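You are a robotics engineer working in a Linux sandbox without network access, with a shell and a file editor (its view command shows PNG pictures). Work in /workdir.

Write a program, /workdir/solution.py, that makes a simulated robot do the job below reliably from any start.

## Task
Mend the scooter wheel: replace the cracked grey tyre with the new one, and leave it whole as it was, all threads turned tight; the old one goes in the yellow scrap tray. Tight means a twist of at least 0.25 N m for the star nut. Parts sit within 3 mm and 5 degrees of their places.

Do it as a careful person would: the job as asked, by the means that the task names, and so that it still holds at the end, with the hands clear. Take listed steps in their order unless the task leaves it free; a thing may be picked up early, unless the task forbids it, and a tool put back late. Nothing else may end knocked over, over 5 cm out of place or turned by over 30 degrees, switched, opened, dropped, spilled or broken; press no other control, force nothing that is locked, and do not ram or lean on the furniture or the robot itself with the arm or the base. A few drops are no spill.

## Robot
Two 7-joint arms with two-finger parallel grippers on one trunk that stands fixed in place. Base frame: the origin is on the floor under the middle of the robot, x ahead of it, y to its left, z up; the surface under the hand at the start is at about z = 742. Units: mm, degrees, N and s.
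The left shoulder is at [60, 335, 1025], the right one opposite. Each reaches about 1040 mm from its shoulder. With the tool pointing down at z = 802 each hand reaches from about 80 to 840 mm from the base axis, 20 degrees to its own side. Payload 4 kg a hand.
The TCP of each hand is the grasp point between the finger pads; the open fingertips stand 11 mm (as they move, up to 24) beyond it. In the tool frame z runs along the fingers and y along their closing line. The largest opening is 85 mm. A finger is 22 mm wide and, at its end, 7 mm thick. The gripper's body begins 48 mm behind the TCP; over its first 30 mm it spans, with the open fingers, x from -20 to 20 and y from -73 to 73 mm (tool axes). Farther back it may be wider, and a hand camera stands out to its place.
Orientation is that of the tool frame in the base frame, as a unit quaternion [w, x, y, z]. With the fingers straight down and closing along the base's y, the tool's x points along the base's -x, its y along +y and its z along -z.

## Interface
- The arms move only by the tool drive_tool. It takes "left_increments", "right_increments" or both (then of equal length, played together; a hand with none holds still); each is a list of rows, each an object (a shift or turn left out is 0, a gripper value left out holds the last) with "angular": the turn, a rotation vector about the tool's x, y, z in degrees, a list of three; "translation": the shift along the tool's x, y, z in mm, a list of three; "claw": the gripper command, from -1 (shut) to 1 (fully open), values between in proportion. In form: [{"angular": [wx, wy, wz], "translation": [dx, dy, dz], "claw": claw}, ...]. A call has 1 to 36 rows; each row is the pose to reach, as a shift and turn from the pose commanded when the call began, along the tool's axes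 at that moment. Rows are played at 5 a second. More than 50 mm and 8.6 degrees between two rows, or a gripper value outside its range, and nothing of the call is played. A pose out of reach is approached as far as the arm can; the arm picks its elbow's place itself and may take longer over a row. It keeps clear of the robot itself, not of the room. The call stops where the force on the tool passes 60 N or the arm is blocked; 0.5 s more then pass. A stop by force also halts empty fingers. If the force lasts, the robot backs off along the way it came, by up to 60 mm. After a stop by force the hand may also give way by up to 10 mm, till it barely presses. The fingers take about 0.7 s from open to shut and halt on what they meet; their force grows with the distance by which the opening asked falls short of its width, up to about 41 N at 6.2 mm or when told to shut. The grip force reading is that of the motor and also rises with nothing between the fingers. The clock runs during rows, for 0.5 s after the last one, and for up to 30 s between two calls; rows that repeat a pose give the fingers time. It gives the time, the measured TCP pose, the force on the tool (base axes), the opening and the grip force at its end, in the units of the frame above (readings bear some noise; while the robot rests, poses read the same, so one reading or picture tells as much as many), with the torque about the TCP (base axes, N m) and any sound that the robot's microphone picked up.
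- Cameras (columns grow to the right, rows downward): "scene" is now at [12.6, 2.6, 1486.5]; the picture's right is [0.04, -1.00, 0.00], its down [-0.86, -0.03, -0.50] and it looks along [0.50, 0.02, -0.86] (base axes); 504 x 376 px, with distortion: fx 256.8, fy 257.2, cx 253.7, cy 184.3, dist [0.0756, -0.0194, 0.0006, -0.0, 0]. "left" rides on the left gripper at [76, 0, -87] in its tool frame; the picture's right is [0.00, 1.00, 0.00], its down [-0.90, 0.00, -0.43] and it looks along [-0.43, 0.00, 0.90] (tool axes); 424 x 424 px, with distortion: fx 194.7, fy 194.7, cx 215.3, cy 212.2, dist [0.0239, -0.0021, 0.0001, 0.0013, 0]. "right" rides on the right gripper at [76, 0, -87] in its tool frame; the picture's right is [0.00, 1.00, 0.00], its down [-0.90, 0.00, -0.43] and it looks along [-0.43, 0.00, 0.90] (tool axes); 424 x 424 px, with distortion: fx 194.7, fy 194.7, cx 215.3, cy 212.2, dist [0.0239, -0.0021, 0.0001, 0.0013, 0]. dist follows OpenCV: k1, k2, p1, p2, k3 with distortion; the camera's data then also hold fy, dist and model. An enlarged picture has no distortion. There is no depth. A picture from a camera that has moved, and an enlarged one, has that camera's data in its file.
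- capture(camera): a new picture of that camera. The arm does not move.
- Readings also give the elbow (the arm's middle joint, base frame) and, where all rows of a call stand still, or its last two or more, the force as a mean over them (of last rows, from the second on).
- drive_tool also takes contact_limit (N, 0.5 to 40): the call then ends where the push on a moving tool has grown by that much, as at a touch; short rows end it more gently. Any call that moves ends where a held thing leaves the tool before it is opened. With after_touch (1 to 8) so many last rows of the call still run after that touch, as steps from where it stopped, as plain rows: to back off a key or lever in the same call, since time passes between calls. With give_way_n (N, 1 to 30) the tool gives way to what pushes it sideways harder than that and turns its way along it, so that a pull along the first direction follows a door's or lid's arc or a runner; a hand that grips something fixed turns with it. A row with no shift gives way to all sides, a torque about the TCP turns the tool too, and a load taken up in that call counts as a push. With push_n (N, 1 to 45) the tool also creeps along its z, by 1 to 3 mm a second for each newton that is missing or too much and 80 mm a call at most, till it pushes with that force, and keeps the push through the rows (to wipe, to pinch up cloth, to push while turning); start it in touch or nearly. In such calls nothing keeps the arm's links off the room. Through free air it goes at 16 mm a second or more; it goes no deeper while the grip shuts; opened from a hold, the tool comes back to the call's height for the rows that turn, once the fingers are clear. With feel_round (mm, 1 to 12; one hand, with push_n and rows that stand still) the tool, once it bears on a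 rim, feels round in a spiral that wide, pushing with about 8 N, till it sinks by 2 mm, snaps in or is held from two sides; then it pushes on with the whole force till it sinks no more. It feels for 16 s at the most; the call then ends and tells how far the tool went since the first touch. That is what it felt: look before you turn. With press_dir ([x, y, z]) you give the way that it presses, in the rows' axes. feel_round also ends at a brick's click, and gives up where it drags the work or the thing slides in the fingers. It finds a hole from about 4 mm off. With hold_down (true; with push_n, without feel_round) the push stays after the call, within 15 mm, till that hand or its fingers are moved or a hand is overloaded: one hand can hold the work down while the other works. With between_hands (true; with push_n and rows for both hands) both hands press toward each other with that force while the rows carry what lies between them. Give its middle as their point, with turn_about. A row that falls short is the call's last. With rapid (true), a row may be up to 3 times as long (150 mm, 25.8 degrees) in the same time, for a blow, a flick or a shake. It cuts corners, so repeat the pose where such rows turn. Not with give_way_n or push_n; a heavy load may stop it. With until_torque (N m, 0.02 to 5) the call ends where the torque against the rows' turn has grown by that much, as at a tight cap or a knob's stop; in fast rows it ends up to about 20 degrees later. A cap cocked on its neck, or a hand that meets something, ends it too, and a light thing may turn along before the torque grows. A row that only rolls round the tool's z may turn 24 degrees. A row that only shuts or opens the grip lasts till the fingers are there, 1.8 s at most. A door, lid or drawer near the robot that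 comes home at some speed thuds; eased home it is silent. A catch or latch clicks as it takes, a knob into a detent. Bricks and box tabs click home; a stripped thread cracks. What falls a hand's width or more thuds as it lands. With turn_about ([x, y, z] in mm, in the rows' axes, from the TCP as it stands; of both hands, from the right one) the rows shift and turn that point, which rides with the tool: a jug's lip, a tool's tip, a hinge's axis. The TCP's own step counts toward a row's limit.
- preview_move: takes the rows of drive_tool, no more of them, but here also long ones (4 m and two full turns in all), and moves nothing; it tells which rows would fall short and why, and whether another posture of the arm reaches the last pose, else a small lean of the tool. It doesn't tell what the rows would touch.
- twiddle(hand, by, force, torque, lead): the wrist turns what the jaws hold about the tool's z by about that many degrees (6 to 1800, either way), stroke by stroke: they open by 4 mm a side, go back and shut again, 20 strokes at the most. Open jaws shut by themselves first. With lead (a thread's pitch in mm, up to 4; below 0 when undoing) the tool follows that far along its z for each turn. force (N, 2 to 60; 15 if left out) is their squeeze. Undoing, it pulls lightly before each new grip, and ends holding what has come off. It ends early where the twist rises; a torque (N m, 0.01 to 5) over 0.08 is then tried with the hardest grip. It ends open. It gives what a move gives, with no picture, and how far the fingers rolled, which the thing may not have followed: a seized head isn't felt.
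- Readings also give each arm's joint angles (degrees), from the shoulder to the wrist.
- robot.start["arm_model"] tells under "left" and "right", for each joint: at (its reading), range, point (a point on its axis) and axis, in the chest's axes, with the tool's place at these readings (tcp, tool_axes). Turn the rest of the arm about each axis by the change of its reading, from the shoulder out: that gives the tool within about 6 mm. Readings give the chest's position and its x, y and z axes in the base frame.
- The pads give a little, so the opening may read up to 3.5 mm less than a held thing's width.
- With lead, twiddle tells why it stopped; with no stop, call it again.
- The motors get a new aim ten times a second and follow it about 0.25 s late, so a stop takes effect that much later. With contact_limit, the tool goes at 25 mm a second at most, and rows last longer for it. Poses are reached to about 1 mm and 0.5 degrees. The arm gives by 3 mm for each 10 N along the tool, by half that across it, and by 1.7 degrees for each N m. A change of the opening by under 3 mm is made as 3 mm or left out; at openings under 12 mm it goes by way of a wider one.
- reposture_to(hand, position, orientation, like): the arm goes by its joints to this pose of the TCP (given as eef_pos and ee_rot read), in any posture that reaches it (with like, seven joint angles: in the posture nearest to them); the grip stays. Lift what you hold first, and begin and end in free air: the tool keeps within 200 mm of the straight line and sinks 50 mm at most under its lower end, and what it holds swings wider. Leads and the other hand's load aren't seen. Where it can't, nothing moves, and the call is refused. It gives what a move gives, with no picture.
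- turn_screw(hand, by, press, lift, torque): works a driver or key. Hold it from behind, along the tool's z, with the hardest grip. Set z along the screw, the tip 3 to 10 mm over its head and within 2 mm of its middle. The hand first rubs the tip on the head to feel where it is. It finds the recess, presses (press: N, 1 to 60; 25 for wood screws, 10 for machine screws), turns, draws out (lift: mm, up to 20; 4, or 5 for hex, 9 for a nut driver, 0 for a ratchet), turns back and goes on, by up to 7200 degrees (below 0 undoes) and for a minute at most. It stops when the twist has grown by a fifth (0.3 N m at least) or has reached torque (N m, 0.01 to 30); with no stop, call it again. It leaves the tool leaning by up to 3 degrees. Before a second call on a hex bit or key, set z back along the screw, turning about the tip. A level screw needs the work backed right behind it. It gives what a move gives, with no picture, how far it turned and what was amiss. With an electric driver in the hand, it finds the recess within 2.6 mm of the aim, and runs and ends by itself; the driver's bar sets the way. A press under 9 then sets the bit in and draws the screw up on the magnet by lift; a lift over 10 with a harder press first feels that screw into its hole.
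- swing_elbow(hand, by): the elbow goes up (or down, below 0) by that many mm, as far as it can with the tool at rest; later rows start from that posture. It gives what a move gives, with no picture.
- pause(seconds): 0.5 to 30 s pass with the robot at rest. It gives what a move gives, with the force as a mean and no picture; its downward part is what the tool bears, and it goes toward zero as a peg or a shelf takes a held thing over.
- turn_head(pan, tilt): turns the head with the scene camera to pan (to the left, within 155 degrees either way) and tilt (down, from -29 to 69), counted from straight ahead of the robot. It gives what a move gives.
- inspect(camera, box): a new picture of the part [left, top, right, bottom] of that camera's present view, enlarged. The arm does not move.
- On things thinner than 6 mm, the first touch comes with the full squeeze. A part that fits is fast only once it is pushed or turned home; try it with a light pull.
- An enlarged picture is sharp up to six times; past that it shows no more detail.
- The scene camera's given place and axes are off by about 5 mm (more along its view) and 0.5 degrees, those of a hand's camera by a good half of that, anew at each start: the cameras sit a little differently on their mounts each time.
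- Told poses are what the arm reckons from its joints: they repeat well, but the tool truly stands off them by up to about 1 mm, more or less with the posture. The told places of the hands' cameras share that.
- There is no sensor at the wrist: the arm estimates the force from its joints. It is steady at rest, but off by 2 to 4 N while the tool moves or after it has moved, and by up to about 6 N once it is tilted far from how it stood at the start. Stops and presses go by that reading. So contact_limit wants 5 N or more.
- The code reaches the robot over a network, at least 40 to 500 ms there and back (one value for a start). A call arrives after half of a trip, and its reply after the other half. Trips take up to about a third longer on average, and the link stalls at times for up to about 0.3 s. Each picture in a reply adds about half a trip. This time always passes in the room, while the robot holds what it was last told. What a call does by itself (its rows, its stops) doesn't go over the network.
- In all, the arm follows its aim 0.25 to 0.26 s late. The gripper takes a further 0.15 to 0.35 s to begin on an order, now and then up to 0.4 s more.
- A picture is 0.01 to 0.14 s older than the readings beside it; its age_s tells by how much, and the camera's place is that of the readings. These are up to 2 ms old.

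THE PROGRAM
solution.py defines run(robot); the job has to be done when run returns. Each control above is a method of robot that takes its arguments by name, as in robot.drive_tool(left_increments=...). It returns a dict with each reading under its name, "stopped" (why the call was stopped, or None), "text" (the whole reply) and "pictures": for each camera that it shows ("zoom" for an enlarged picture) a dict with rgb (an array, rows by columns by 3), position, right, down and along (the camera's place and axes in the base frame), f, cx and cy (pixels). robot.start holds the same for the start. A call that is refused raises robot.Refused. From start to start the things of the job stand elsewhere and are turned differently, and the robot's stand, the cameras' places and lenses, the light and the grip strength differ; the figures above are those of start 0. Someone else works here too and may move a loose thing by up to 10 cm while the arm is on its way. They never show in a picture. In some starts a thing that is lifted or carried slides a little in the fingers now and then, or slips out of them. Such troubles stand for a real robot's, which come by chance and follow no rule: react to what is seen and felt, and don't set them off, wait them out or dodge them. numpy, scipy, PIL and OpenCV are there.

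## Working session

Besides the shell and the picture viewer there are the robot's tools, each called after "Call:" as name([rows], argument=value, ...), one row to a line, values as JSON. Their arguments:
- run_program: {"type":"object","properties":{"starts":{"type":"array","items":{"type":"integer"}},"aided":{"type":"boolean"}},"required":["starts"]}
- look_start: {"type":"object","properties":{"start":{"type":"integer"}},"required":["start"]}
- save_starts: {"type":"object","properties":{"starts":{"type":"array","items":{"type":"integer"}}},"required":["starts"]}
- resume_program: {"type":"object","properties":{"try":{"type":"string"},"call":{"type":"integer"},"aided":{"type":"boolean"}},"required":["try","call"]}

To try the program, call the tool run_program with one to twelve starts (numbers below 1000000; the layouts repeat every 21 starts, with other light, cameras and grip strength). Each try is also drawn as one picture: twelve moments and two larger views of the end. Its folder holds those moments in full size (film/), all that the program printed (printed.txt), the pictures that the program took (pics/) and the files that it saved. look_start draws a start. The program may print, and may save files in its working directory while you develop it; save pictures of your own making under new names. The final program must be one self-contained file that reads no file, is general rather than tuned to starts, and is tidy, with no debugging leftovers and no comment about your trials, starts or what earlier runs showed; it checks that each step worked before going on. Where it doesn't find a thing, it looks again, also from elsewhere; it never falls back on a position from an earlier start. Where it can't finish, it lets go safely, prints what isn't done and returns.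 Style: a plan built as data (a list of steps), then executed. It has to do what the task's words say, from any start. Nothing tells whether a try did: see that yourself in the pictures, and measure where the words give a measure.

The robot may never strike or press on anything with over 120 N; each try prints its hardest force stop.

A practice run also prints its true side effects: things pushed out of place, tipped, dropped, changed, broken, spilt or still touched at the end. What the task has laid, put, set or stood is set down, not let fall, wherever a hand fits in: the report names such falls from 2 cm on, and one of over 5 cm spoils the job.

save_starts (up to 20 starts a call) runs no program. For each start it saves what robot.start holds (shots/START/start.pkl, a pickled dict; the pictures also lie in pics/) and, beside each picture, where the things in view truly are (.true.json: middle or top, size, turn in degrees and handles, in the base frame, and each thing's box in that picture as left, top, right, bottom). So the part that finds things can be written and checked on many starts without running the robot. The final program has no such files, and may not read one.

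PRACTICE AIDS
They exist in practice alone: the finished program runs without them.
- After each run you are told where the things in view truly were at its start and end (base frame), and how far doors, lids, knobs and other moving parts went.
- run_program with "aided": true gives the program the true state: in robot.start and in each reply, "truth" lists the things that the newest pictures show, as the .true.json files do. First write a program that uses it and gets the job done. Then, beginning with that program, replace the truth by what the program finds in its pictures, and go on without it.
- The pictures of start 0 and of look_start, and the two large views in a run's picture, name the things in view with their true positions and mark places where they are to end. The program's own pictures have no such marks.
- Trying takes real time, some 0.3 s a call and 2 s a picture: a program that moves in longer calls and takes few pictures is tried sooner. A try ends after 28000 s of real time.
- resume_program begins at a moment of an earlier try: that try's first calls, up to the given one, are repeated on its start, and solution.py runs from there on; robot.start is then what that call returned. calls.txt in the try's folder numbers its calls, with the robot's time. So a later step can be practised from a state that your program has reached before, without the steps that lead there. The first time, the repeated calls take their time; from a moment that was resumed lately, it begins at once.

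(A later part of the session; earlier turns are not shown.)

View /tmp/grid0.png

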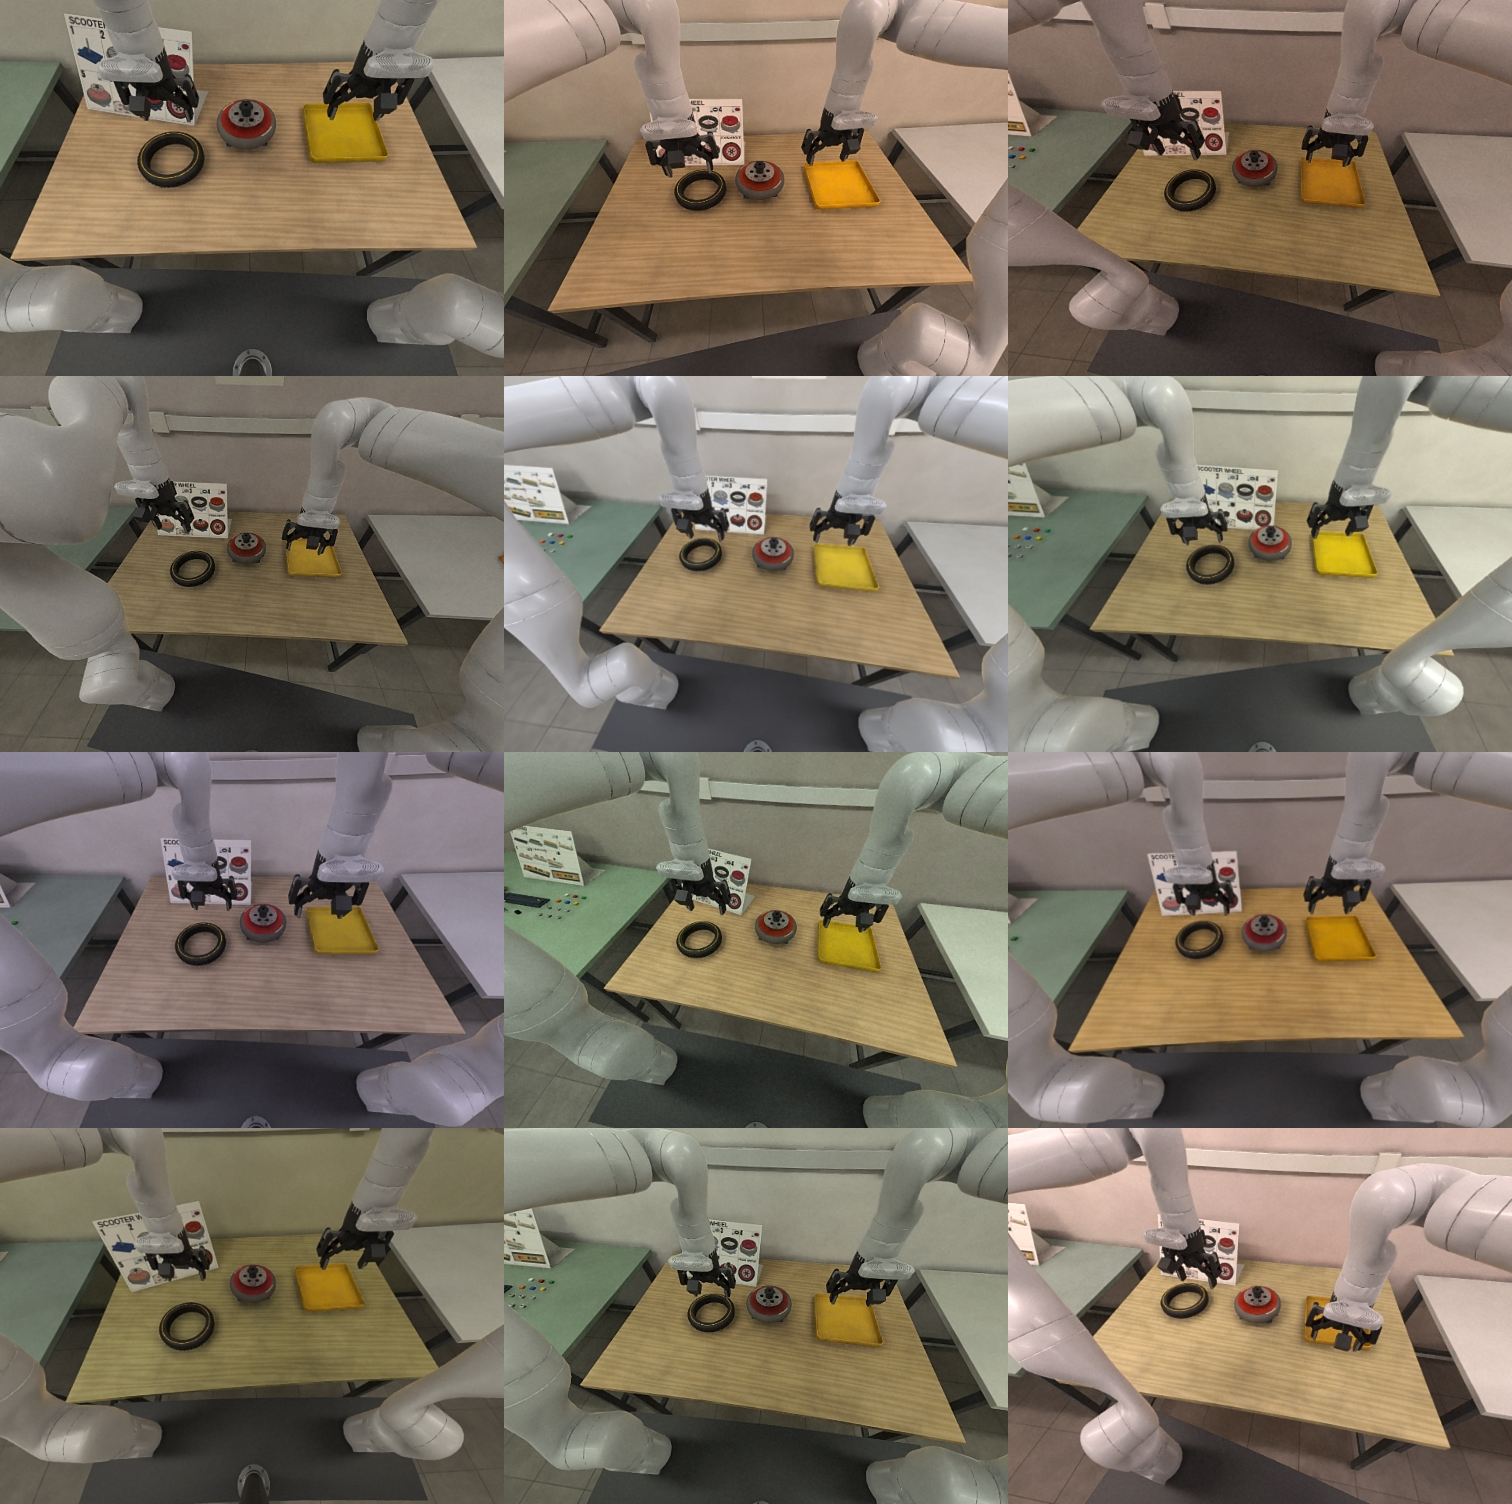

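View /tmp/grid1.png

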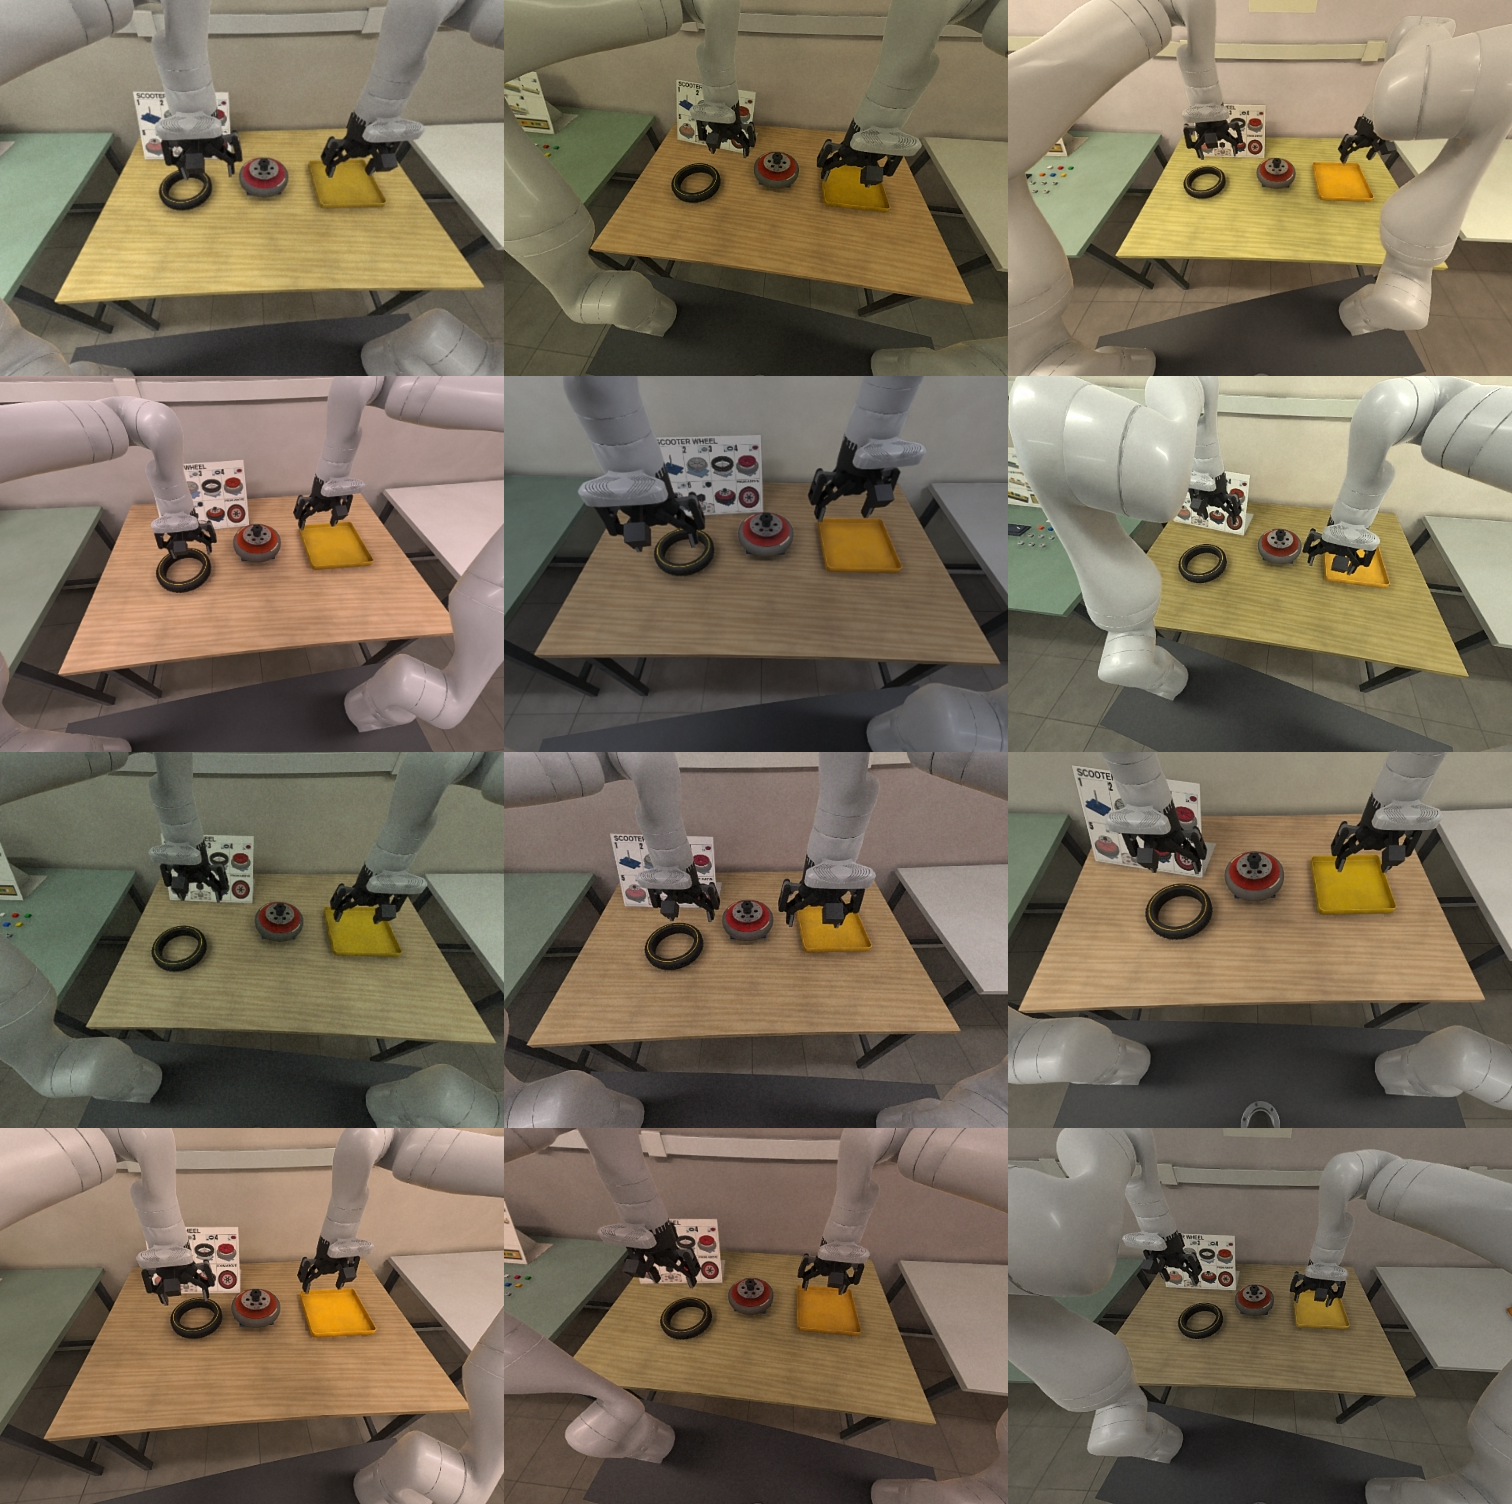

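```bash
mkdir -p /workdir/dev && cd /workdir && cat > dev/lib0.py <<'E'
import numpy as np, cv2, pickle
from scipy.spatial.transform import Rotation as Rot
from PIL import Image

def quat_R(q): return Rot.from_quat([q[1],q[2],q[3],q[0]]).as_matrix()
def R_quat(R):
    x,y,z,w=Rot.from_matrix(R).as_quat(); return [w,x,y,z]
DOWN=np.diag([-1.,1,-1])
def Rz(a): return Rot.from_euler('z',a,degrees=True).as_matrix()
def Ry(a): return Rot.from_euler('y',a,degrees=True).as_matrix()
def Rx(a): return Rot.from_euler('x',a,degrees=True).as_matrix()
def down(yaw=0,pitch=0): return Rz(yaw)@Ry(pitch)@DOWN
def claw(w): return float(np.clip(w/85*2-1,-1,1))
class Bot:
    def __init__(s,robot):
        s.r=robot; s.last=robot.start; s.n=0
        s.cmd={h:s.pose(h) for h in ('left','right')}
    def pose(s,h): return np.array(s.last[h+'_eef_pos'],float),quat_R(s.last[h+'_ee_rot'])
    def sync(s,h): s.cmd[h]=s.pose(h)
    def take(s,o):
        if 'left_eef_pos' in o: s.last=o
        return o
    def show(s,h,tag=''):
        o=s.last; p,R=s.pose(h)
        print(tag,'t',o['t'],h,p,'yaw %.1f'%np.degrees(np.arctan2(-R[1,0],-R[0,0])),'z',R[:,2].round(3),'F',o[h+'_force'],'T',o[h+'_torque'],'w',o[h+'_width'],'g',o[h+'_grip_force'],'J',o[h+'_joint angles'],'stop',o['stopped'])
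        ex=[l for l in o['text'].split('\n') if not l.startswith(('t:','left_','right_','chest','head'))]
        if ex: print('    TEXT',ex)
    def move(s,h,p=None,R=None,w=None,step=40,astep=8,hold=0,**kw):
        p0,R0=s.cmd[h]
        p=p0 if p is None else np.array(p,float); R=R0 if R is None else R
        d=R0.T@(p-p0); rv=Rot.from_matrix(R0.T@R).as_rotvec(degrees=True)
        n=int(max(1,np.ceil(np.linalg.norm(d)/step),np.ceil(np.linalg.norm(rv)/astep)))
        if n+hold>36:
            f=30/n
            s.move(h,p0+(p-p0)*f,R0@Rot.from_rotvec(rv*f,degrees=True).as_matrix(),w,step*1.001,astep*1.001,**kw)
            if s.last['stopped']: return s.last
            return s.move(h,p,R,w,step,astep,hold,**kw)
        rows=[]
        for i in list(range(1,n+1))+[n]*hold:
            r={'translation':(d*i/n).tolist(),'angular':(rv*i/n).tolist()}
            if w is not None: r['claw']=claw(w)
            rows.append(r)
        o=s.take(s.r.drive_tool(**{h+'_increments':rows},**kw))
        s.cmd[h]=(p,R)
        if o['stopped'] or 'push_n' in kw or 'give_way_n' in kw: s.sync(h)
        return o
    def save(s,name,pic):
        Image.fromarray(pic['rgb']).save(name+'.png'); pickle.dump(pic,open(name+'.pkl','wb'))
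    def cap(s,c,name):
        o=s.r.capture(camera=c); p=o['pictures'][c]; p['truth']=o.get('truth'); s.save(name,p); return p
    def zoom(s,c,box,name):
        o=s.r.inspect(camera=c,box=[int(v) for v in box]); p=o['pictures']['zoom']; p['truth']=o.get('truth'); s.save(name,p); return p
def project(pic,P):
    P=np.atleast_2d(P)-pic['position']
    x=P@pic['right'];y=P@pic['down'];z=P@pic['along'];x=x/z;y=y/z
    d=pic.get('dist')
    if d is not None:
        k1,k2,p1,p2,k3=d; r=x*x+y*y; g=1+k1*r+k2*r*r+k3*r**3
        x,y=x*g+2*p1*x*y+p2*(r+2*x*x),y*g+p1*(r+2*y*y)+2*p2*x*y
    return np.stack([pic['f']*x+pic['cx'],pic.get('fy',pic['f'])*y+pic['cy']],-1)
def truth(o,name):
    t=o['truth']
    if isinstance(t,dict): t=t.get('things',t)
    for x in t:
        if x['name']==name and 'centre' in x: return x
CAM=np.array([76.,0,-87]); ALONG=np.array([-0.431,0,0.902])
def look_pose(target,R,dist):
    return np.array(target)-R@ALONG*dist-R@CAM
E
cat dev/lib0.py > solution.py; cat >> solution.py <<'E'
def run(robot):
    b=Bot(robot)
    print(robot.start['truth'])
    W=np.array([660,45,830.])
    b.move('left',[400,480,1100]); b.show('left')
    b.move('right',[400,-400,1100]); b.show('right')
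    print(b.last.keys(), b.last['pictures'].keys())
    b.cap('scene','s0')
    z=b.zoom('scene',[60,5,210,130],'poster'); print({k:(v if k!='rgb' else v.shape) for k,v in z.items()})
    b.zoom('scene',[205,85,290,160],'wheel')
    # poster close
    R=down(10,-45)
    b.move('left',look_pose([800,360,880],R,330),R); b.show('left')
    b.cap('left','posterL')
    z=b.zoom('left',[80,100,350,330],'posterLz');print({k:(v if k!='rgb' else v.shape) for k,v in z.items()})
    b.zoom('left',[80,110,220,250],'posterLz1')
    b.zoom('left',[200,110,340,250],'posterLz2')
    b.zoom('left',[80,190,220,330],'posterLz3')
    b.zoom('left',[200,190,340,330],'posterLz4')
    b.move('left',[400,480,1100],down())
    for i,(yaw,pitch,dist) in enumerate([(0,0,280),(0,25,280),(20,-30,300),(20,-52,330)]):
        R=down(yaw,pitch)
        b.move('right',look_pose(W,R,dist),R); b.show('right')
        b.cap('right','w%d'%i)
        b.zoom('right',[125,125,305,305],'wz%d'%i)
E
```

```text
(no output)
```

Call:
run_program(starts=[0], aided=true)

```text
start 0: the program ran to its end; ended at 31 s after 25 calls; force stops 0; side effects: none; picture: runs/002_start0/film.png
truly, at the start (base frame, mm): new tyre middle [521.0, 294.0, 764.0], turned -161.0 degrees; outer rim half middle [660.0, 45.0, 820.0], turned -87.0 degrees; brake disc middle [660.0, 45.0, 850.0], turned -87.0 degrees; star nut middle [660.0, 45.0, 870.0], turned -87.0 degrees; cracked grey tyre middle [660.0, 45.0, 797.0], turned -87.0 degrees; yellow scrap tray top [669.0, -305.0, 746.0], turned 93.0 degrees; yellow scrap tray middle [669.0, -305.0, 757.0], turned -87.0 degrees
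truly, at the end (base frame, mm): inner rim half middle [660.0, 45.0, 785.0], turned -87.0 degrees; new tyre middle [521.0, 294.0, 764.0], turned -161.0 degrees; outer rim half middle [660.0, 45.0, 820.0], turned -87.0 degrees; brake disc middle [660.0, 45.0, 850.0], turned -87.0 degrees; star nut middle [660.0, 45.0, 870.0], turned -87.0 degrees; cracked grey tyre middle [660.0, 45.0, 797.0], turned -87.0 degrees; yellow scrap tray top [669.0, -305.0, 746.0], turned 93.0 degrees; yellow scrap tray middle [669.0, -305.0, 757.0], turned -87.0 degrees
.3] stop None
    TEXT ["left joints allow a turn about the tool's z of: [90.0, -250.0]"]
{'position': array([492.6, 305.3, 989.8]), 'right': array([-1.716e-01,  9.852e-01,  5.000e-04]), 'down': array([0.3294, 0.0568, 0.9425]), 'along': array([ 0.9284,  0.1619, -0.3343]), 'f': 308.9, 'cx': 212.9, 'cy': 207.6, 'age_s': 0.035, 'rgb': (424, 424, 3), 'truth': [{'name': 'new tyre', 'centre': [521.0, 294.0, 764.0], 'size': [216.0, 216.0, 44.0], 'yaw': -161.0, 'tilt': 0, 'foot_top_z': [742.0, 786.0]}, {'name': 'outer rim half', 'centre': [660.0, 45.0, 820.0], 'size': [176.0, 176.0, 45.0], 'yaw': -87.0, 'tilt': 0, 'foot_top_z': [797.0, 842.0]}, {'name': 'brake disc', 'centre': [660.0, 45.0, 850.0], 'size': [120.0, 120.0, 16.0], 'yaw': -87.0, 'tilt': 0, 'foot_top_z': [842.0, 858.0]}, {'name': 'star nut', 'centre': [660.0, 45.0, 870.0], 'size': [44.0, 42.0, 24.0], 'yaw': -87.0, 'tilt': 0, 'foot_top_z': [858.0, 882.0]}, {'name': 'cracked grey tyre', 'centre': [660.0, 45.0, 797.0], 'size': [211.0, 211.0, 44.0], 'yaw': -87.0, 'tilt': 0, 'foot_top_z': [775.0, 819.0]}, {'name': 'yellow scrap tray', 'top': [669.0, -305.0, 746.0], 'size': [250.0, 250.0], 'yaw': 93.0}, {'name': 'leaflet', 'centre': [814.0, 437.0, 875.0], 'size': [420.0, 193.0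, 265.0], 'yaw': -99.0, 'tilt': 0, 'foot_top_z': [742.0, 1008.0]}]}
 t 21.0 right [615.4  44.5 996.2] yaw -0.0 z [ 0.002  0.    -1.   ] F [0.4, -0.6, -0.2] T [0.12, -0.01, -0.08] w 85.2 g 0.2 J [28.6, 62.6, -44.7, 17.3, 40.2, 104.5, 138.9] stop None
    TEXT ["right joints allow a turn about the tool's z of: [320.0, -30.0]"]
 t 23.1 right [619.5  44.  995.6] yaw -0.1 z [-0.028  0.002 -1.   ] F [0.0, -0.6, -0.4] T [0.08, -0.03, -0.07] w 85.2 g 0.2 J [33.2, 67.9, -42.9, 1.1, 41.6, 112.5, 145.6] stop None
    TEXT ['right hand out of reach, approached as far as the arm can: row 1 (row 1: joint 4 at its end (1 is at the shoulder); short by 14.0 mm and 5.0 degrees)', "right joints allow a turn about the tool's z of: [320.0, -30.0]"]
 t 27.4 right [488.   -2.9 898.2] yaw 28.6 z [ 0.778  0.174 -0.603] F [1.5, -3.0, 0.3] T [0.02, 0.13, 0.34] w 85.2 g 0.0 J [30.3, 37.9, -34.7, 127.0, 117.4, 57.8, 44.3] stop None
    TEXT ["right joints allow a turn about the tool's z of: [250.0, -200.0]"]
 t 30.0 right [451.  -25.9 822.3] yaw 44.0 z [ 0.924  0.273 -0.267] F [0.2, -1.3, 0.4] T [-0.43, -0.06, -0.04] w 85.2 g 0.0 J [54.2, 69.3, -12.1, 139.5, 135.2, 102.8, -3.3] stop None
    TEXT ["right joints allow a turn about the tool's z of: [190.0, -210.0]"]
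```

```bash
cd /workdir/runs/002_start0 && ls . pics film; cat calls.txt | cut -c1-200; cut -c1-400 printed.txt; cat > /workdir/dev/tile.py <<'E'
import sys,numpy as np
from PIL import Image
out,cols=sys.argv[1],int(sys.argv[2]); ims=[Image.open(f).convert('RGB') for f in sys.argv[3:]]
w=max(i.width for i in ims);h=max(i.height for i in ims)
rows=(len(ims)+cols-1)//cols
g=Image.new('RGB',(w*cols,h*rows))
for k,i in enumerate(ims): g.paste(i,(k%cols*w,k//cols*h))
g.save(out)
E
python /workdir/dev/tile.py /tmp/t.png 3 poster.png posterLz.png posterLz1.png posterLz2.png posterLz3.png posterLz4.png;  python /workdir/dev/tile.py /tmp/t2.png 3 wheel.png wz*.png w3.png
```

```text
.:
calls.txt
film
film.png
pics
poster.pkl
poster.png
posterL.pkl
posterL.png
posterLz.pkl
posterLz.png
posterLz1.pkl
posterLz1.png
posterLz2.pkl
posterLz2.png
posterLz3.pkl
posterLz3.png
posterLz4.pkl
posterLz4.png
printed.txt
s0.pkl
s0.png
solution.py
w0.pkl
w0.png
w1.pkl
w1.png
w2.pkl
w2.png
w3.pkl
w3.png
wheel.pkl
wheel.png
wz0.pkl
wz0.png
wz1.pkl
wz1.png
wz2.pkl
wz2.png
wz3.pkl
wz3.png

film:
00_0s.png
01_6s.png
02_6s.png
03_6s.png
04_12s.png
05_12s.png
06_17s.png
07_17s.png
08_22s.png
09_27s.png
10_27s.png
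11_31s.png

pics:
000_left.json
000_left.png
000_right.json
000_right.png
000_scene.json
000_scene.png
004_scene.json
004_scene.png
005_zoom.json
005_zoom.png
006_zoom.json
006_zoom.png
008_left.json
008_left.png
009_zoom.json
009_zoom.png
010_zoom.json
010_zoom.png
012_zoom.json
012_zoom.png
013_zoom.json
013_zoom.png
014_zoom.json
014_zoom.png
018_right.json
018_right.png
019_zoom.json
019_zoom.png
022_right.json
022_right.png
023_zoom.json
023_zoom.png
026_right.json
026_right.png
027_zoom.json
027_zoom.png
029_right.json
029_right.png
030_zoom.json
030_zoom.png
1 3.6 s drive_tool
2 6.3 s drive_tool
3 6.5 s capture
4 6.9 s inspect
5 7.3 s inspect
6 10.4 s drive_tool
7 10.7 s capture
8 11.1 s inspect
9 11.5 s inspect
10 12.0 s inspect
11 12.4 s inspect
12 12.8 s inspect
13 16.6 s drive_tool
14 21.0 s drive_tool
15 21.3 s capture
16 21.7 s inspect
17 23.1 s drive_tool
18 23.2 s capture
19 23.7 s inspect
20 27.4 s drive_tool
21 27.7 s capture
22 28.1 s inspect
23 30.0 s drive_tool
24 30.2 s capture
25 30.7 s inspect
[{'name': 'new tyre', 'centre': [521.0, 294.0, 764.0], 'size': [216.0, 216.0, 44.0], 'yaw': -161.0, 'tilt': 0, 'foot_top_z': [742.0, 786.0]}, {'name': 'outer rim half', 'centre': [660.0, 45.0, 820.0], 'size': [176.0, 176.0, 45.0], 'yaw': -87.0, 'tilt': 0, 'foot_top_z': [797.0, 842.0]}, {'name': 'brake disc', 'centre': [660.0, 45.0, 850.0], 'size': [120.0, 120.0, 16.0], 'yaw': -87.0, 'tilt': 0, 'fo
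 t 3.6 left [ 401.2  478.8 1099.6] yaw -0.0 z [ 0.  0. -1.] F [-2.5, -1.3, -0.2] T [0.01, -0.24, -0.13] w 85.2 g 0.0 J [-77.5, 26.6, -83.3, 86.2, 26.4, 90.5, 175.2] stop None
    TEXT ["left joints allow a turn about the tool's z of: [30.0, -360.0]"]
 t 6.3 right [ 399.9 -399.6 1099.5] yaw -0.0 z [ 0.002  0.    -1.   ] F [0.0, -0.3, -0.9] T [0.16, 0.03, 0.14] w 85.2 g 0.0 J [-69.5, 15.4, -73.7, 90.2, 14.8, 85.4, 175.2] stop None
    TEXT ["right joints allow a turn about the tool's z of: [360.0, -50.0]"]
dict_keys(['stopped', 'text', 't', 'left_eef_pos', 'left_ee_rot', 'left_force', 'left_torque', 'left_width', 'left_grip_force', 'left_joint angles', 'left_elbow', 'right_eef_pos', 'right_ee_rot', 'right_force', 'right_torque', 'right_width', 'right_grip_force', 'right_joint angles', 'right_elbow', "right joints allow a turn about the tool's z of", 'chest position', 'chest axes', 'head pan, tilt', 
{'position': array([  12.6,    2.6, 1486.5]), 'right': array([ 0.0377, -0.9993,  0.    ]), 'down': array([-0.8638, -0.0326, -0.5027]), 'along': array([ 0.5024,  0.0189, -0.8644]), 'f': 796.8, 'cx': 607.6, 'cy': 538.7, 'age_s': 0.034, 'rgb': (376, 504, 3), 'truth': [{'name': 'new tyre', 'centre': [521.0, 294.0, 764.0], 'size': [216.0, 216.0, 44.0], 'yaw': -161.0, 'tilt': 0, 'foot_top_z': [742.0, 78
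 t 10.4 left [608.  323.7 982.1] yaw 9.9 z [ 0.694  0.123 -0.709] F [-1.2, -0.3, 0.1] T [-0.04, -0.1, 0.0] w 85.2 g 0.1 J [-27.1, 22.6, -44.6, 118.8, 93.7, 28.8, 79.3] stop None
    TEXT ["left joints allow a turn about the tool's z of: [90.0, -250.0]"]
{'position': array([492.6, 305.3, 989.8]), 'right': array([-1.716e-01,  9.852e-01,  5.000e-04]), 'down': array([0.3294, 0.0568, 0.9425]), 'along': array([ 0.9284,  0.1619, -0.3343]), 'f': 308.9, 'cx': 212.9, 'cy': 207.6, 'age_s': 0.035, 'rgb': (424, 424, 3), 'truth': [{'name': 'new tyre', 'centre': [521.0, 294.0, 764.0], 'size': [216.0, 216.0, 44.0], 'yaw': -161.0, 'tilt': 0, 'foot_top_z': [742.0,
 t 21.0 right [615.4  44.5 996.2] yaw -0.0 z [ 0.002  0.    -1.   ] F [0.4, -0.6, -0.2] T [0.12, -0.01, -0.08] w 85.2 g 0.2 J [28.6, 62.6, -44.7, 17.3, 40.2, 104.5, 138.9] stop None
    TEXT ["right joints allow a turn about the tool's z of: [320.0, -30.0]"]
 t 23.1 right [619.5  44.  995.6] yaw -0.1 z [-0.028  0.002 -1.   ] F [0.0, -0.6, -0.4] T [0.08, -0.03, -0.07] w 85.2 g 0.2 J [33.2, 67.9, -42.9, 1.1, 41.6, 112.5, 145.6] stop None
    TEXT ['right hand out of reach, approached as far as the arm can: row 1 (row 1: joint 4 at its end (1 is at the shoulder); short by 14.0 mm and 5.0 degrees)', "right joints allow a turn about the tool's z of: [320.0, -30.0]"]
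 t 27.4 right [488.   -2.9 898.2] yaw 28.6 z [ 0.778  0.174 -0.603] F [1.5, -3.0, 0.3] T [0.02, 0.13, 0.34] w 85.2 g 0.0 J [30.3, 37.9, -34.7, 127.0, 117.4, 57.8, 44.3] stop None
    TEXT ["right joints allow a turn about the tool's z of: [250.0, -200.0]"]
 t 30.0 right [451.  -25.9 822.3] yaw 44.0 z [ 0.924  0.273 -0.267] F [0.2, -1.3, 0.4] T [-0.43, -0.06, -0.04] w 85.2 g 0.0 J [54.2, 69.3, -12.1, 139.5, 135.2, 102.8, -3.3] stop None
    TEXT ["right joints allow a turn about the tool's z of: [190.0, -210.0]"]
```

View /tmp/t.png

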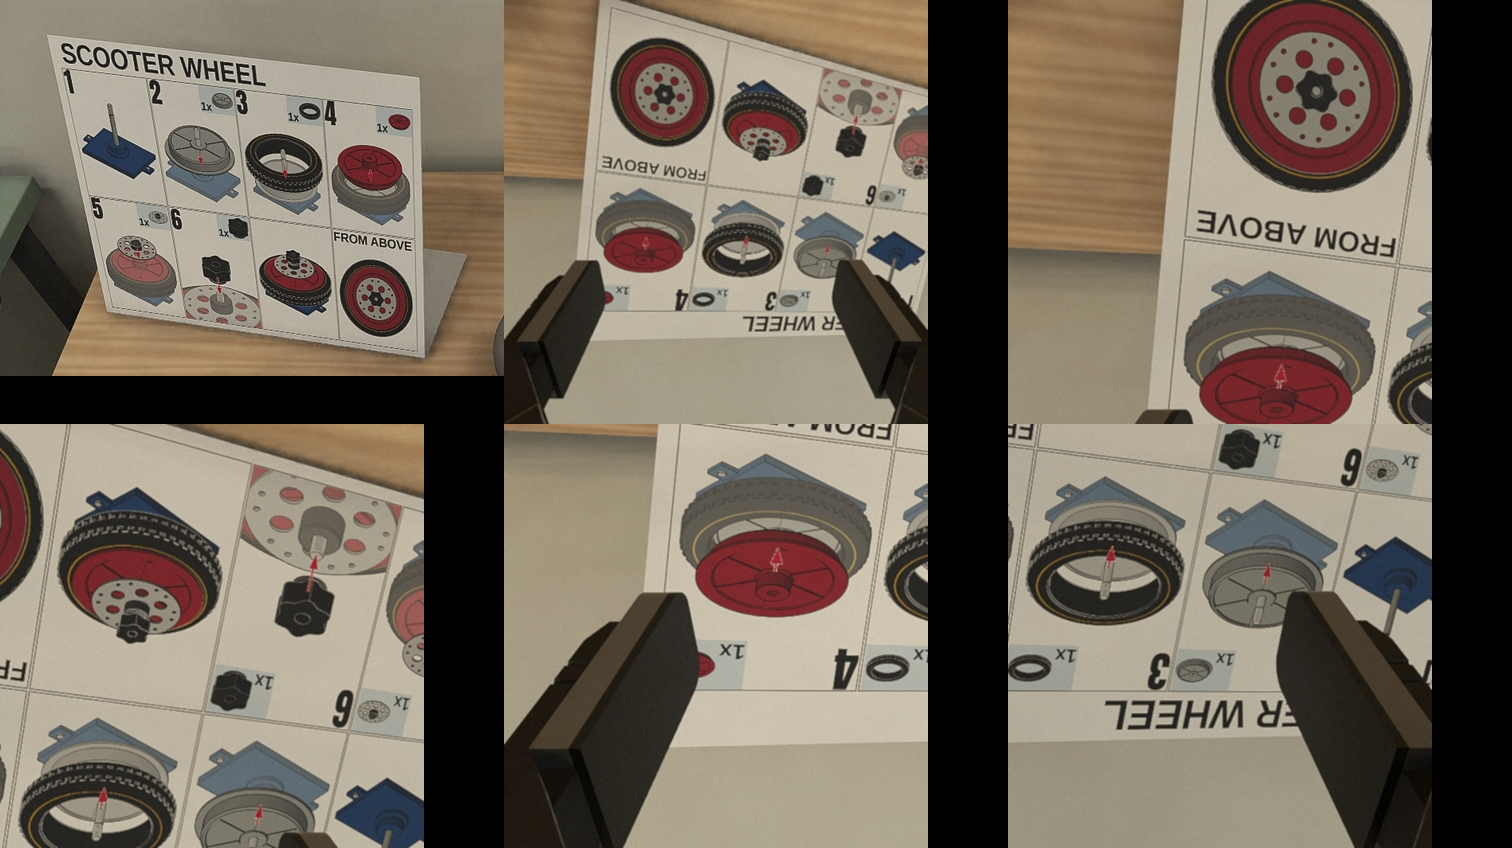

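View /tmp/t2.png

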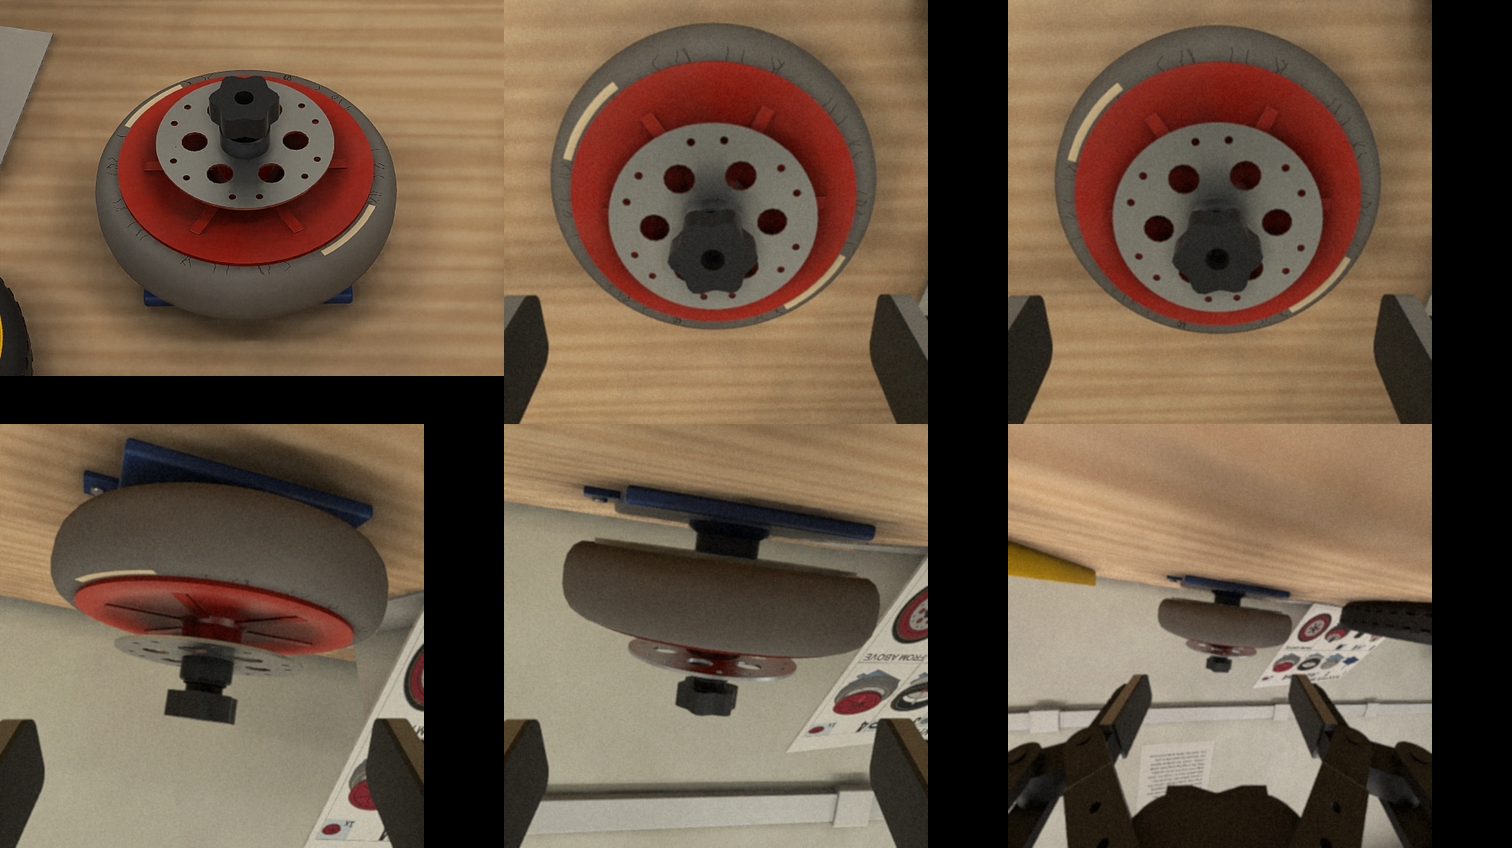

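```bash
cd /workdir && cat dev/lib0.py > solution.py; cat >> solution.py <<'E'
def run(robot):
    b=Bot(robot); h='left'
    X,Y=660,45
    b.move('right',[400,-300,1050])
    R=down(30,-58)
    b.move('right',look_pose([X,Y,860],R,300),R); b.show('right')
    b.zoom('right',[175,172,255,252],'side0')
    b.move(h,[X,Y,930],down(3)); b.show(h)
    b.cap(h,'a0'); b.zoom(h,[140,140,290,290],'az0')
    b.move(h,[X,Y,880],step=15); b.show(h)
    b.zoom('right',[175,172,255,252],'side1')
    b.move(h,w=0); b.show(h,'grip')
    b.zoom('right',[175,172,255,252],'side2')
    b.cap(h,'a1')
    o=b.take(robot.twiddle(hand=h,by=-180,lead=-1.5,torque=1.0)); b.sync(h); b.show(h,'tw'); print(truth(o,'star nut'))
    z=b.zoom('right',[175,172,255,252],'side3'); print(truth(z,'star nut'))
    for i in range(4):
        o=b.take(robot.twiddle(hand=h,by=-720,lead=-1.5)); b.sync(h); b.show(h,'tw')
        z=b.zoom('right',[175,172,255,252],'side%d'%(4+i)); print(truth(z,'star nut'))
        if 'off' in o['text']: break
E
```

```text
(no output)
```

Call:
run_program(starts=[0], aided=true)

```text
start 0: the program ran to its end; ended at 234 s after 19 calls; force stops 0; side effects: sw nut is still touched; picture: runs/003_start0/film.png
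truly, at the start (base frame, mm): new tyre middle [521.0, 294.0, 764.0], turned -161.0 degrees; outer rim half middle [660.0, 45.0, 820.0], turned -87.0 degrees; brake disc middle [660.0, 45.0, 850.0], turned -87.0 degrees; star nut middle [660.0, 45.0, 870.0], turned -87.0 degrees; cracked grey tyre middle [660.0, 45.0, 797.0], turned -87.0 degrees; yellow scrap tray top [669.0, -305.0, 746.0], turned 93.0 degrees; yellow scrap tray middle [669.0, -305.0, 757.0], turned -87.0 degrees
truly, at the end (base frame, mm): new tyre middle [521.0, 294.0, 764.0], turned -161.0 degrees; outer rim half middle [660.0, 45.0, 820.0], turned -87.0 degrees; brake disc middle [660.0, 45.0, 850.0], turned -87.0 degrees; star nut middle [660.0, 46.0, 886.0], turned 53.0 degrees; cracked grey tyre middle [660.0, 45.0, 797.0], turned -87.0 degrees; yellow scrap tray top [669.0, -305.0, 746.0], turned 93.0 degrees; yellow scrap tray middle [669.0, -305.0, 757.0], turned -87.0 degrees; leaflet middle [814.0, 437.0, 875.0], turned -99.0 degrees
: [280.0, -170.0]"]
 t 9.5 left [660.7  43.9 930.4] yaw 2.7 z [-0.     0.002 -1.   ] F [-1.2, 0.0, -1.2] T [-0.19, -0.18, -0.01] w 85.2 g 0.1 J [19.3, 58.4, -23.1, 35.6, 19.6, 88.3, 144.8] stop None
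    TEXT ["left joints allow a turn about the tool's z of: [30.0, -340.0]"]
 t 11.9 left [659.9  44.2 879.8] yaw 2.7 z [ 0.002  0.002 -1.   ] F [-1.1, -1.1, -0.1] T [0.02, -0.04, -0.11] w 85.2 g 0.1 J [18.3, 59.6, -23.0, 42.8, 20.1, 80.3, 143.3] stop None
    TEXT ["left joints allow a turn about the tool's z of: [40.0, -340.0]"]
grip t 14.5 left [659.7  44.9 880. ] yaw 2.7 z [ 0.002  0.002 -1.   ] F [-3.0, 1.4, 0.7] T [0.01, 0.08, -0.14] w 43.6 g 40.8 J [18.3, 59.6, -22.9, 42.7, 20.1, 80.4, 143.4] stop None
    TEXT ["left joints allow a turn about the tool's z of: [40.0, -340.0]"]
tw t 27.3 left [659.6  44.9 880.8] yaw -176.8 z [ 0.014 -0.004 -1.   ] F [-1.1, -1.2, -1.0] T [0.14, -0.22, -0.09] w 64.0 g 0.2 J [28.7, 56.8, 9.8, 45.3, -8.2, 77.7, -24.9] stop None
    TEXT ['fingers rolled: -180.0', 'strokes: 2']
{'name': 'star nut', 'centre': [660.0, 45.0, 871.0], 'size': [44.0, 42.0, 24.0], 'yaw': 94.0, 'tilt': 0, 'foot_top_z': [859.0, 883.0]}
{'name': 'star nut', 'centre': [660.0, 45.0, 871.0], 'size': [44.0, 42.0, 24.0], 'yaw': 94.0, 'tilt': 0, 'foot_top_z': [859.0, 883.0]}
tw t 90.1 left [659.8  45.  885.1] yaw -36.7 z [ 0.008 -0.001 -1.   ] F [-1.4, -1.0, -1.0] T [0.12, -0.2, -0.09] w 64.0 g 0.0 J [35.1, 58.3, 29.8, 44.7, -25.3, 81.2, -157.7] stop None
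    TEXT ['fingers rolled: -680.0', 'strokes: 5']
{'name': 'star nut', 'centre': [660.0, 45.0, 875.0], 'size': [44.0, 42.0, 24.0], 'yaw': 53.0, 'tilt': 0, 'foot_top_z': [863.0, 887.0]}
tw t 162.5 left [659.7  45.1 889.6] yaw -36.4 z [-0.009 -0.003 -1.   ] F [-0.5, 0.1, -0.3] T [-0.09, 0.06, -0.18] w 64.0 g 0.0 J [33.7, 58.6, 27.3, 42.4, -23.5, 83.1, -159.0] stop None
    TEXT ['fingers rolled: -720.0', 'strokes: 5']
{'name': 'star nut', 'centre': [660.0, 45.0, 878.0], 'size': [44.0, 42.0, 24.0], 'yaw': 53.0, 'tilt': 0, 'foot_top_z': [866.0, 890.0]}
tw t 233.3 left [660.4  45.2 899.2] yaw -35.9 z [ 0.001  0.004 -1.   ] F [-0.2, -0.8, -2.2] T [-0.03, 0.01, -0.16] w 43.6 g 40.8 J [33.7, 58.0, 27.0, 41.9, -22.6, 83.6, -160.1] stop it has come off its thread and is still held
    TEXT ['fingers rolled: -720.0', 'strokes: 5', 'stopped: it has come off its thread and is still held']
{'name': 'star nut', 'centre': [660.0, 46.0, 886.0], 'size': [44.0, 42.0, 24.0], 'yaw': 53.0, 'tilt': 1, 'foot_top_z': [873.0, 898.0]}
```

```bash
cd /workdir/runs/003_start0 && python /workdir/dev/tile.py /tmp/t.png 4 side0.png side1.png side2.png side3.png side5.png side6.png az0.png a1.png
```

```text
(no output)
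```

View /tmp/t.png

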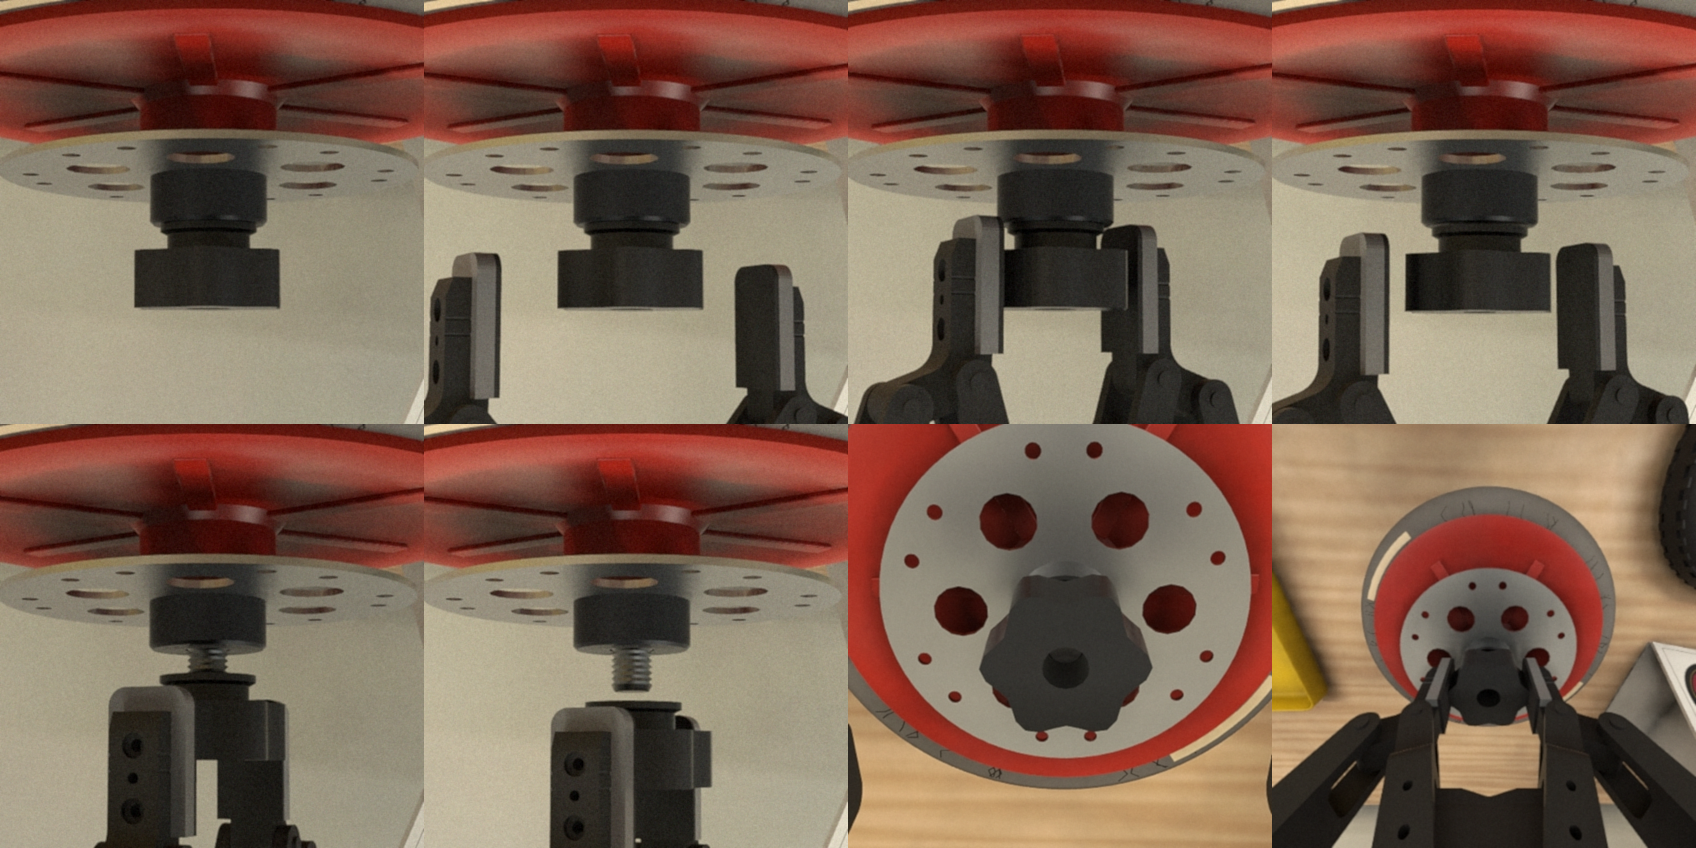

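```bash
cd /workdir && cat dev/lib0.py > solution.py; cat >> solution.py <<'E'
def run(robot):
    b=Bot(robot); h='left'
    X,Y=660,45
    def tr(n):
        o=robot.capture(camera='scene'); print('   TRUTH',truth(o,n))
    R=b.cmd[h][1]
    b.move(h,[X,Y,930]); b.cap(h,'nutheld'); b.zoom(h,[150,230,290,370],'nutheldz')
    b.move(h,[330,330,930],down(0)); b.show(h)
    b.move(h,[330,330,780]); b.show(h)
    b.move(h,[330,330,760],step=2,contact_limit=6); b.show(h)
    b.move(h,w=85); b.move(h,[330,330,830]); b.cap(h,'nuttable'); b.zoom(h,[140,140,290,290],'nuttablez'); tr('star nut')
    b.move(h,[330,330,930])
    b.move(h,[X,Y,930]); b.cap(h,'disc'); b.zoom(h,[140,140,290,290],'discz')
    b.move(h,[X,Y,869],w=60,step=15); b.show(h)
    b.move(h,w=0); b.show(h,'grip disc')
    b.zoom('right',[165,162,265,262],'side1')
    b.move(h,[X,Y,905],step=5,hold=3); b.show(h,'lift'); tr('brake disc')
    b.zoom('right',[165,162,265,262],'side2'); b.cap(h,'discheld')
    b.move(h,[X,Y,930])
    b.move(h,[350,480,930]);b.move(h,[350,480,780]); b.show(h)
    b.move(h,[350,480,760],step=2,contact_limit=6); b.show(h)
    b.move(h,w=60); b.move(h,[350,480,830],w=85); b.cap(h,'disctable'); b.zoom(h,[140,140,290,290],'disctablez'); tr('brake disc')
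    b.move(h,[350,480,930]); b.move(h,[X,Y,930]); b.cap(h,'rim'); b.zoom(h,[125,110,305,290],'rimz')
    b.zoom('right',[165,162,265,262],'side3')
    b.move(h,[X,Y,850],w=70,step=15); b.show(h)
    b.move(h,w=0); b.show(h,'grip rim')
    b.zoom('right',[165,162,265,262],'side4')
    b.move(h,[X,Y,935],step=5,hold=3); b.show(h,'lift'); tr('outer rim half')
    b.zoom('right',[140,140,290,290],'side5'); b.cap(h,'rimheld')
    b.move(h,[X,Y,990]); b.zoom('right',[140,180,290,330],'side6')
    b.move('right',[300,-400,1000],down(0)); b.show('right')
    b.move(h,[400,50,930]);b.move(h,[400,50,805]); b.show(h)
    b.move(h,[400,50,785],step=2,contact_limit=6); b.show(h)
    b.move(h,w=70); b.move(h,[400,50,870],w=85); b.cap(h,'rimtable'); b.zoom(h,[125,110,305,290],'rimtablez'); tr('outer rim half')
    b.move(h,[400,50,930]); b.move(h,[X,Y,930]); b.cap(h,'open'); b.zoom(h,[115,90,315,290],'openz'); tr('inner rim half')
    b.move(h,[521,294,900]); b.cap(h,'new'); b.zoom(h,[115,90,315,290],'newz')
    b.zoom('scene',[205,85,290,160],'wheel')
E
```

```text
(no output)
```

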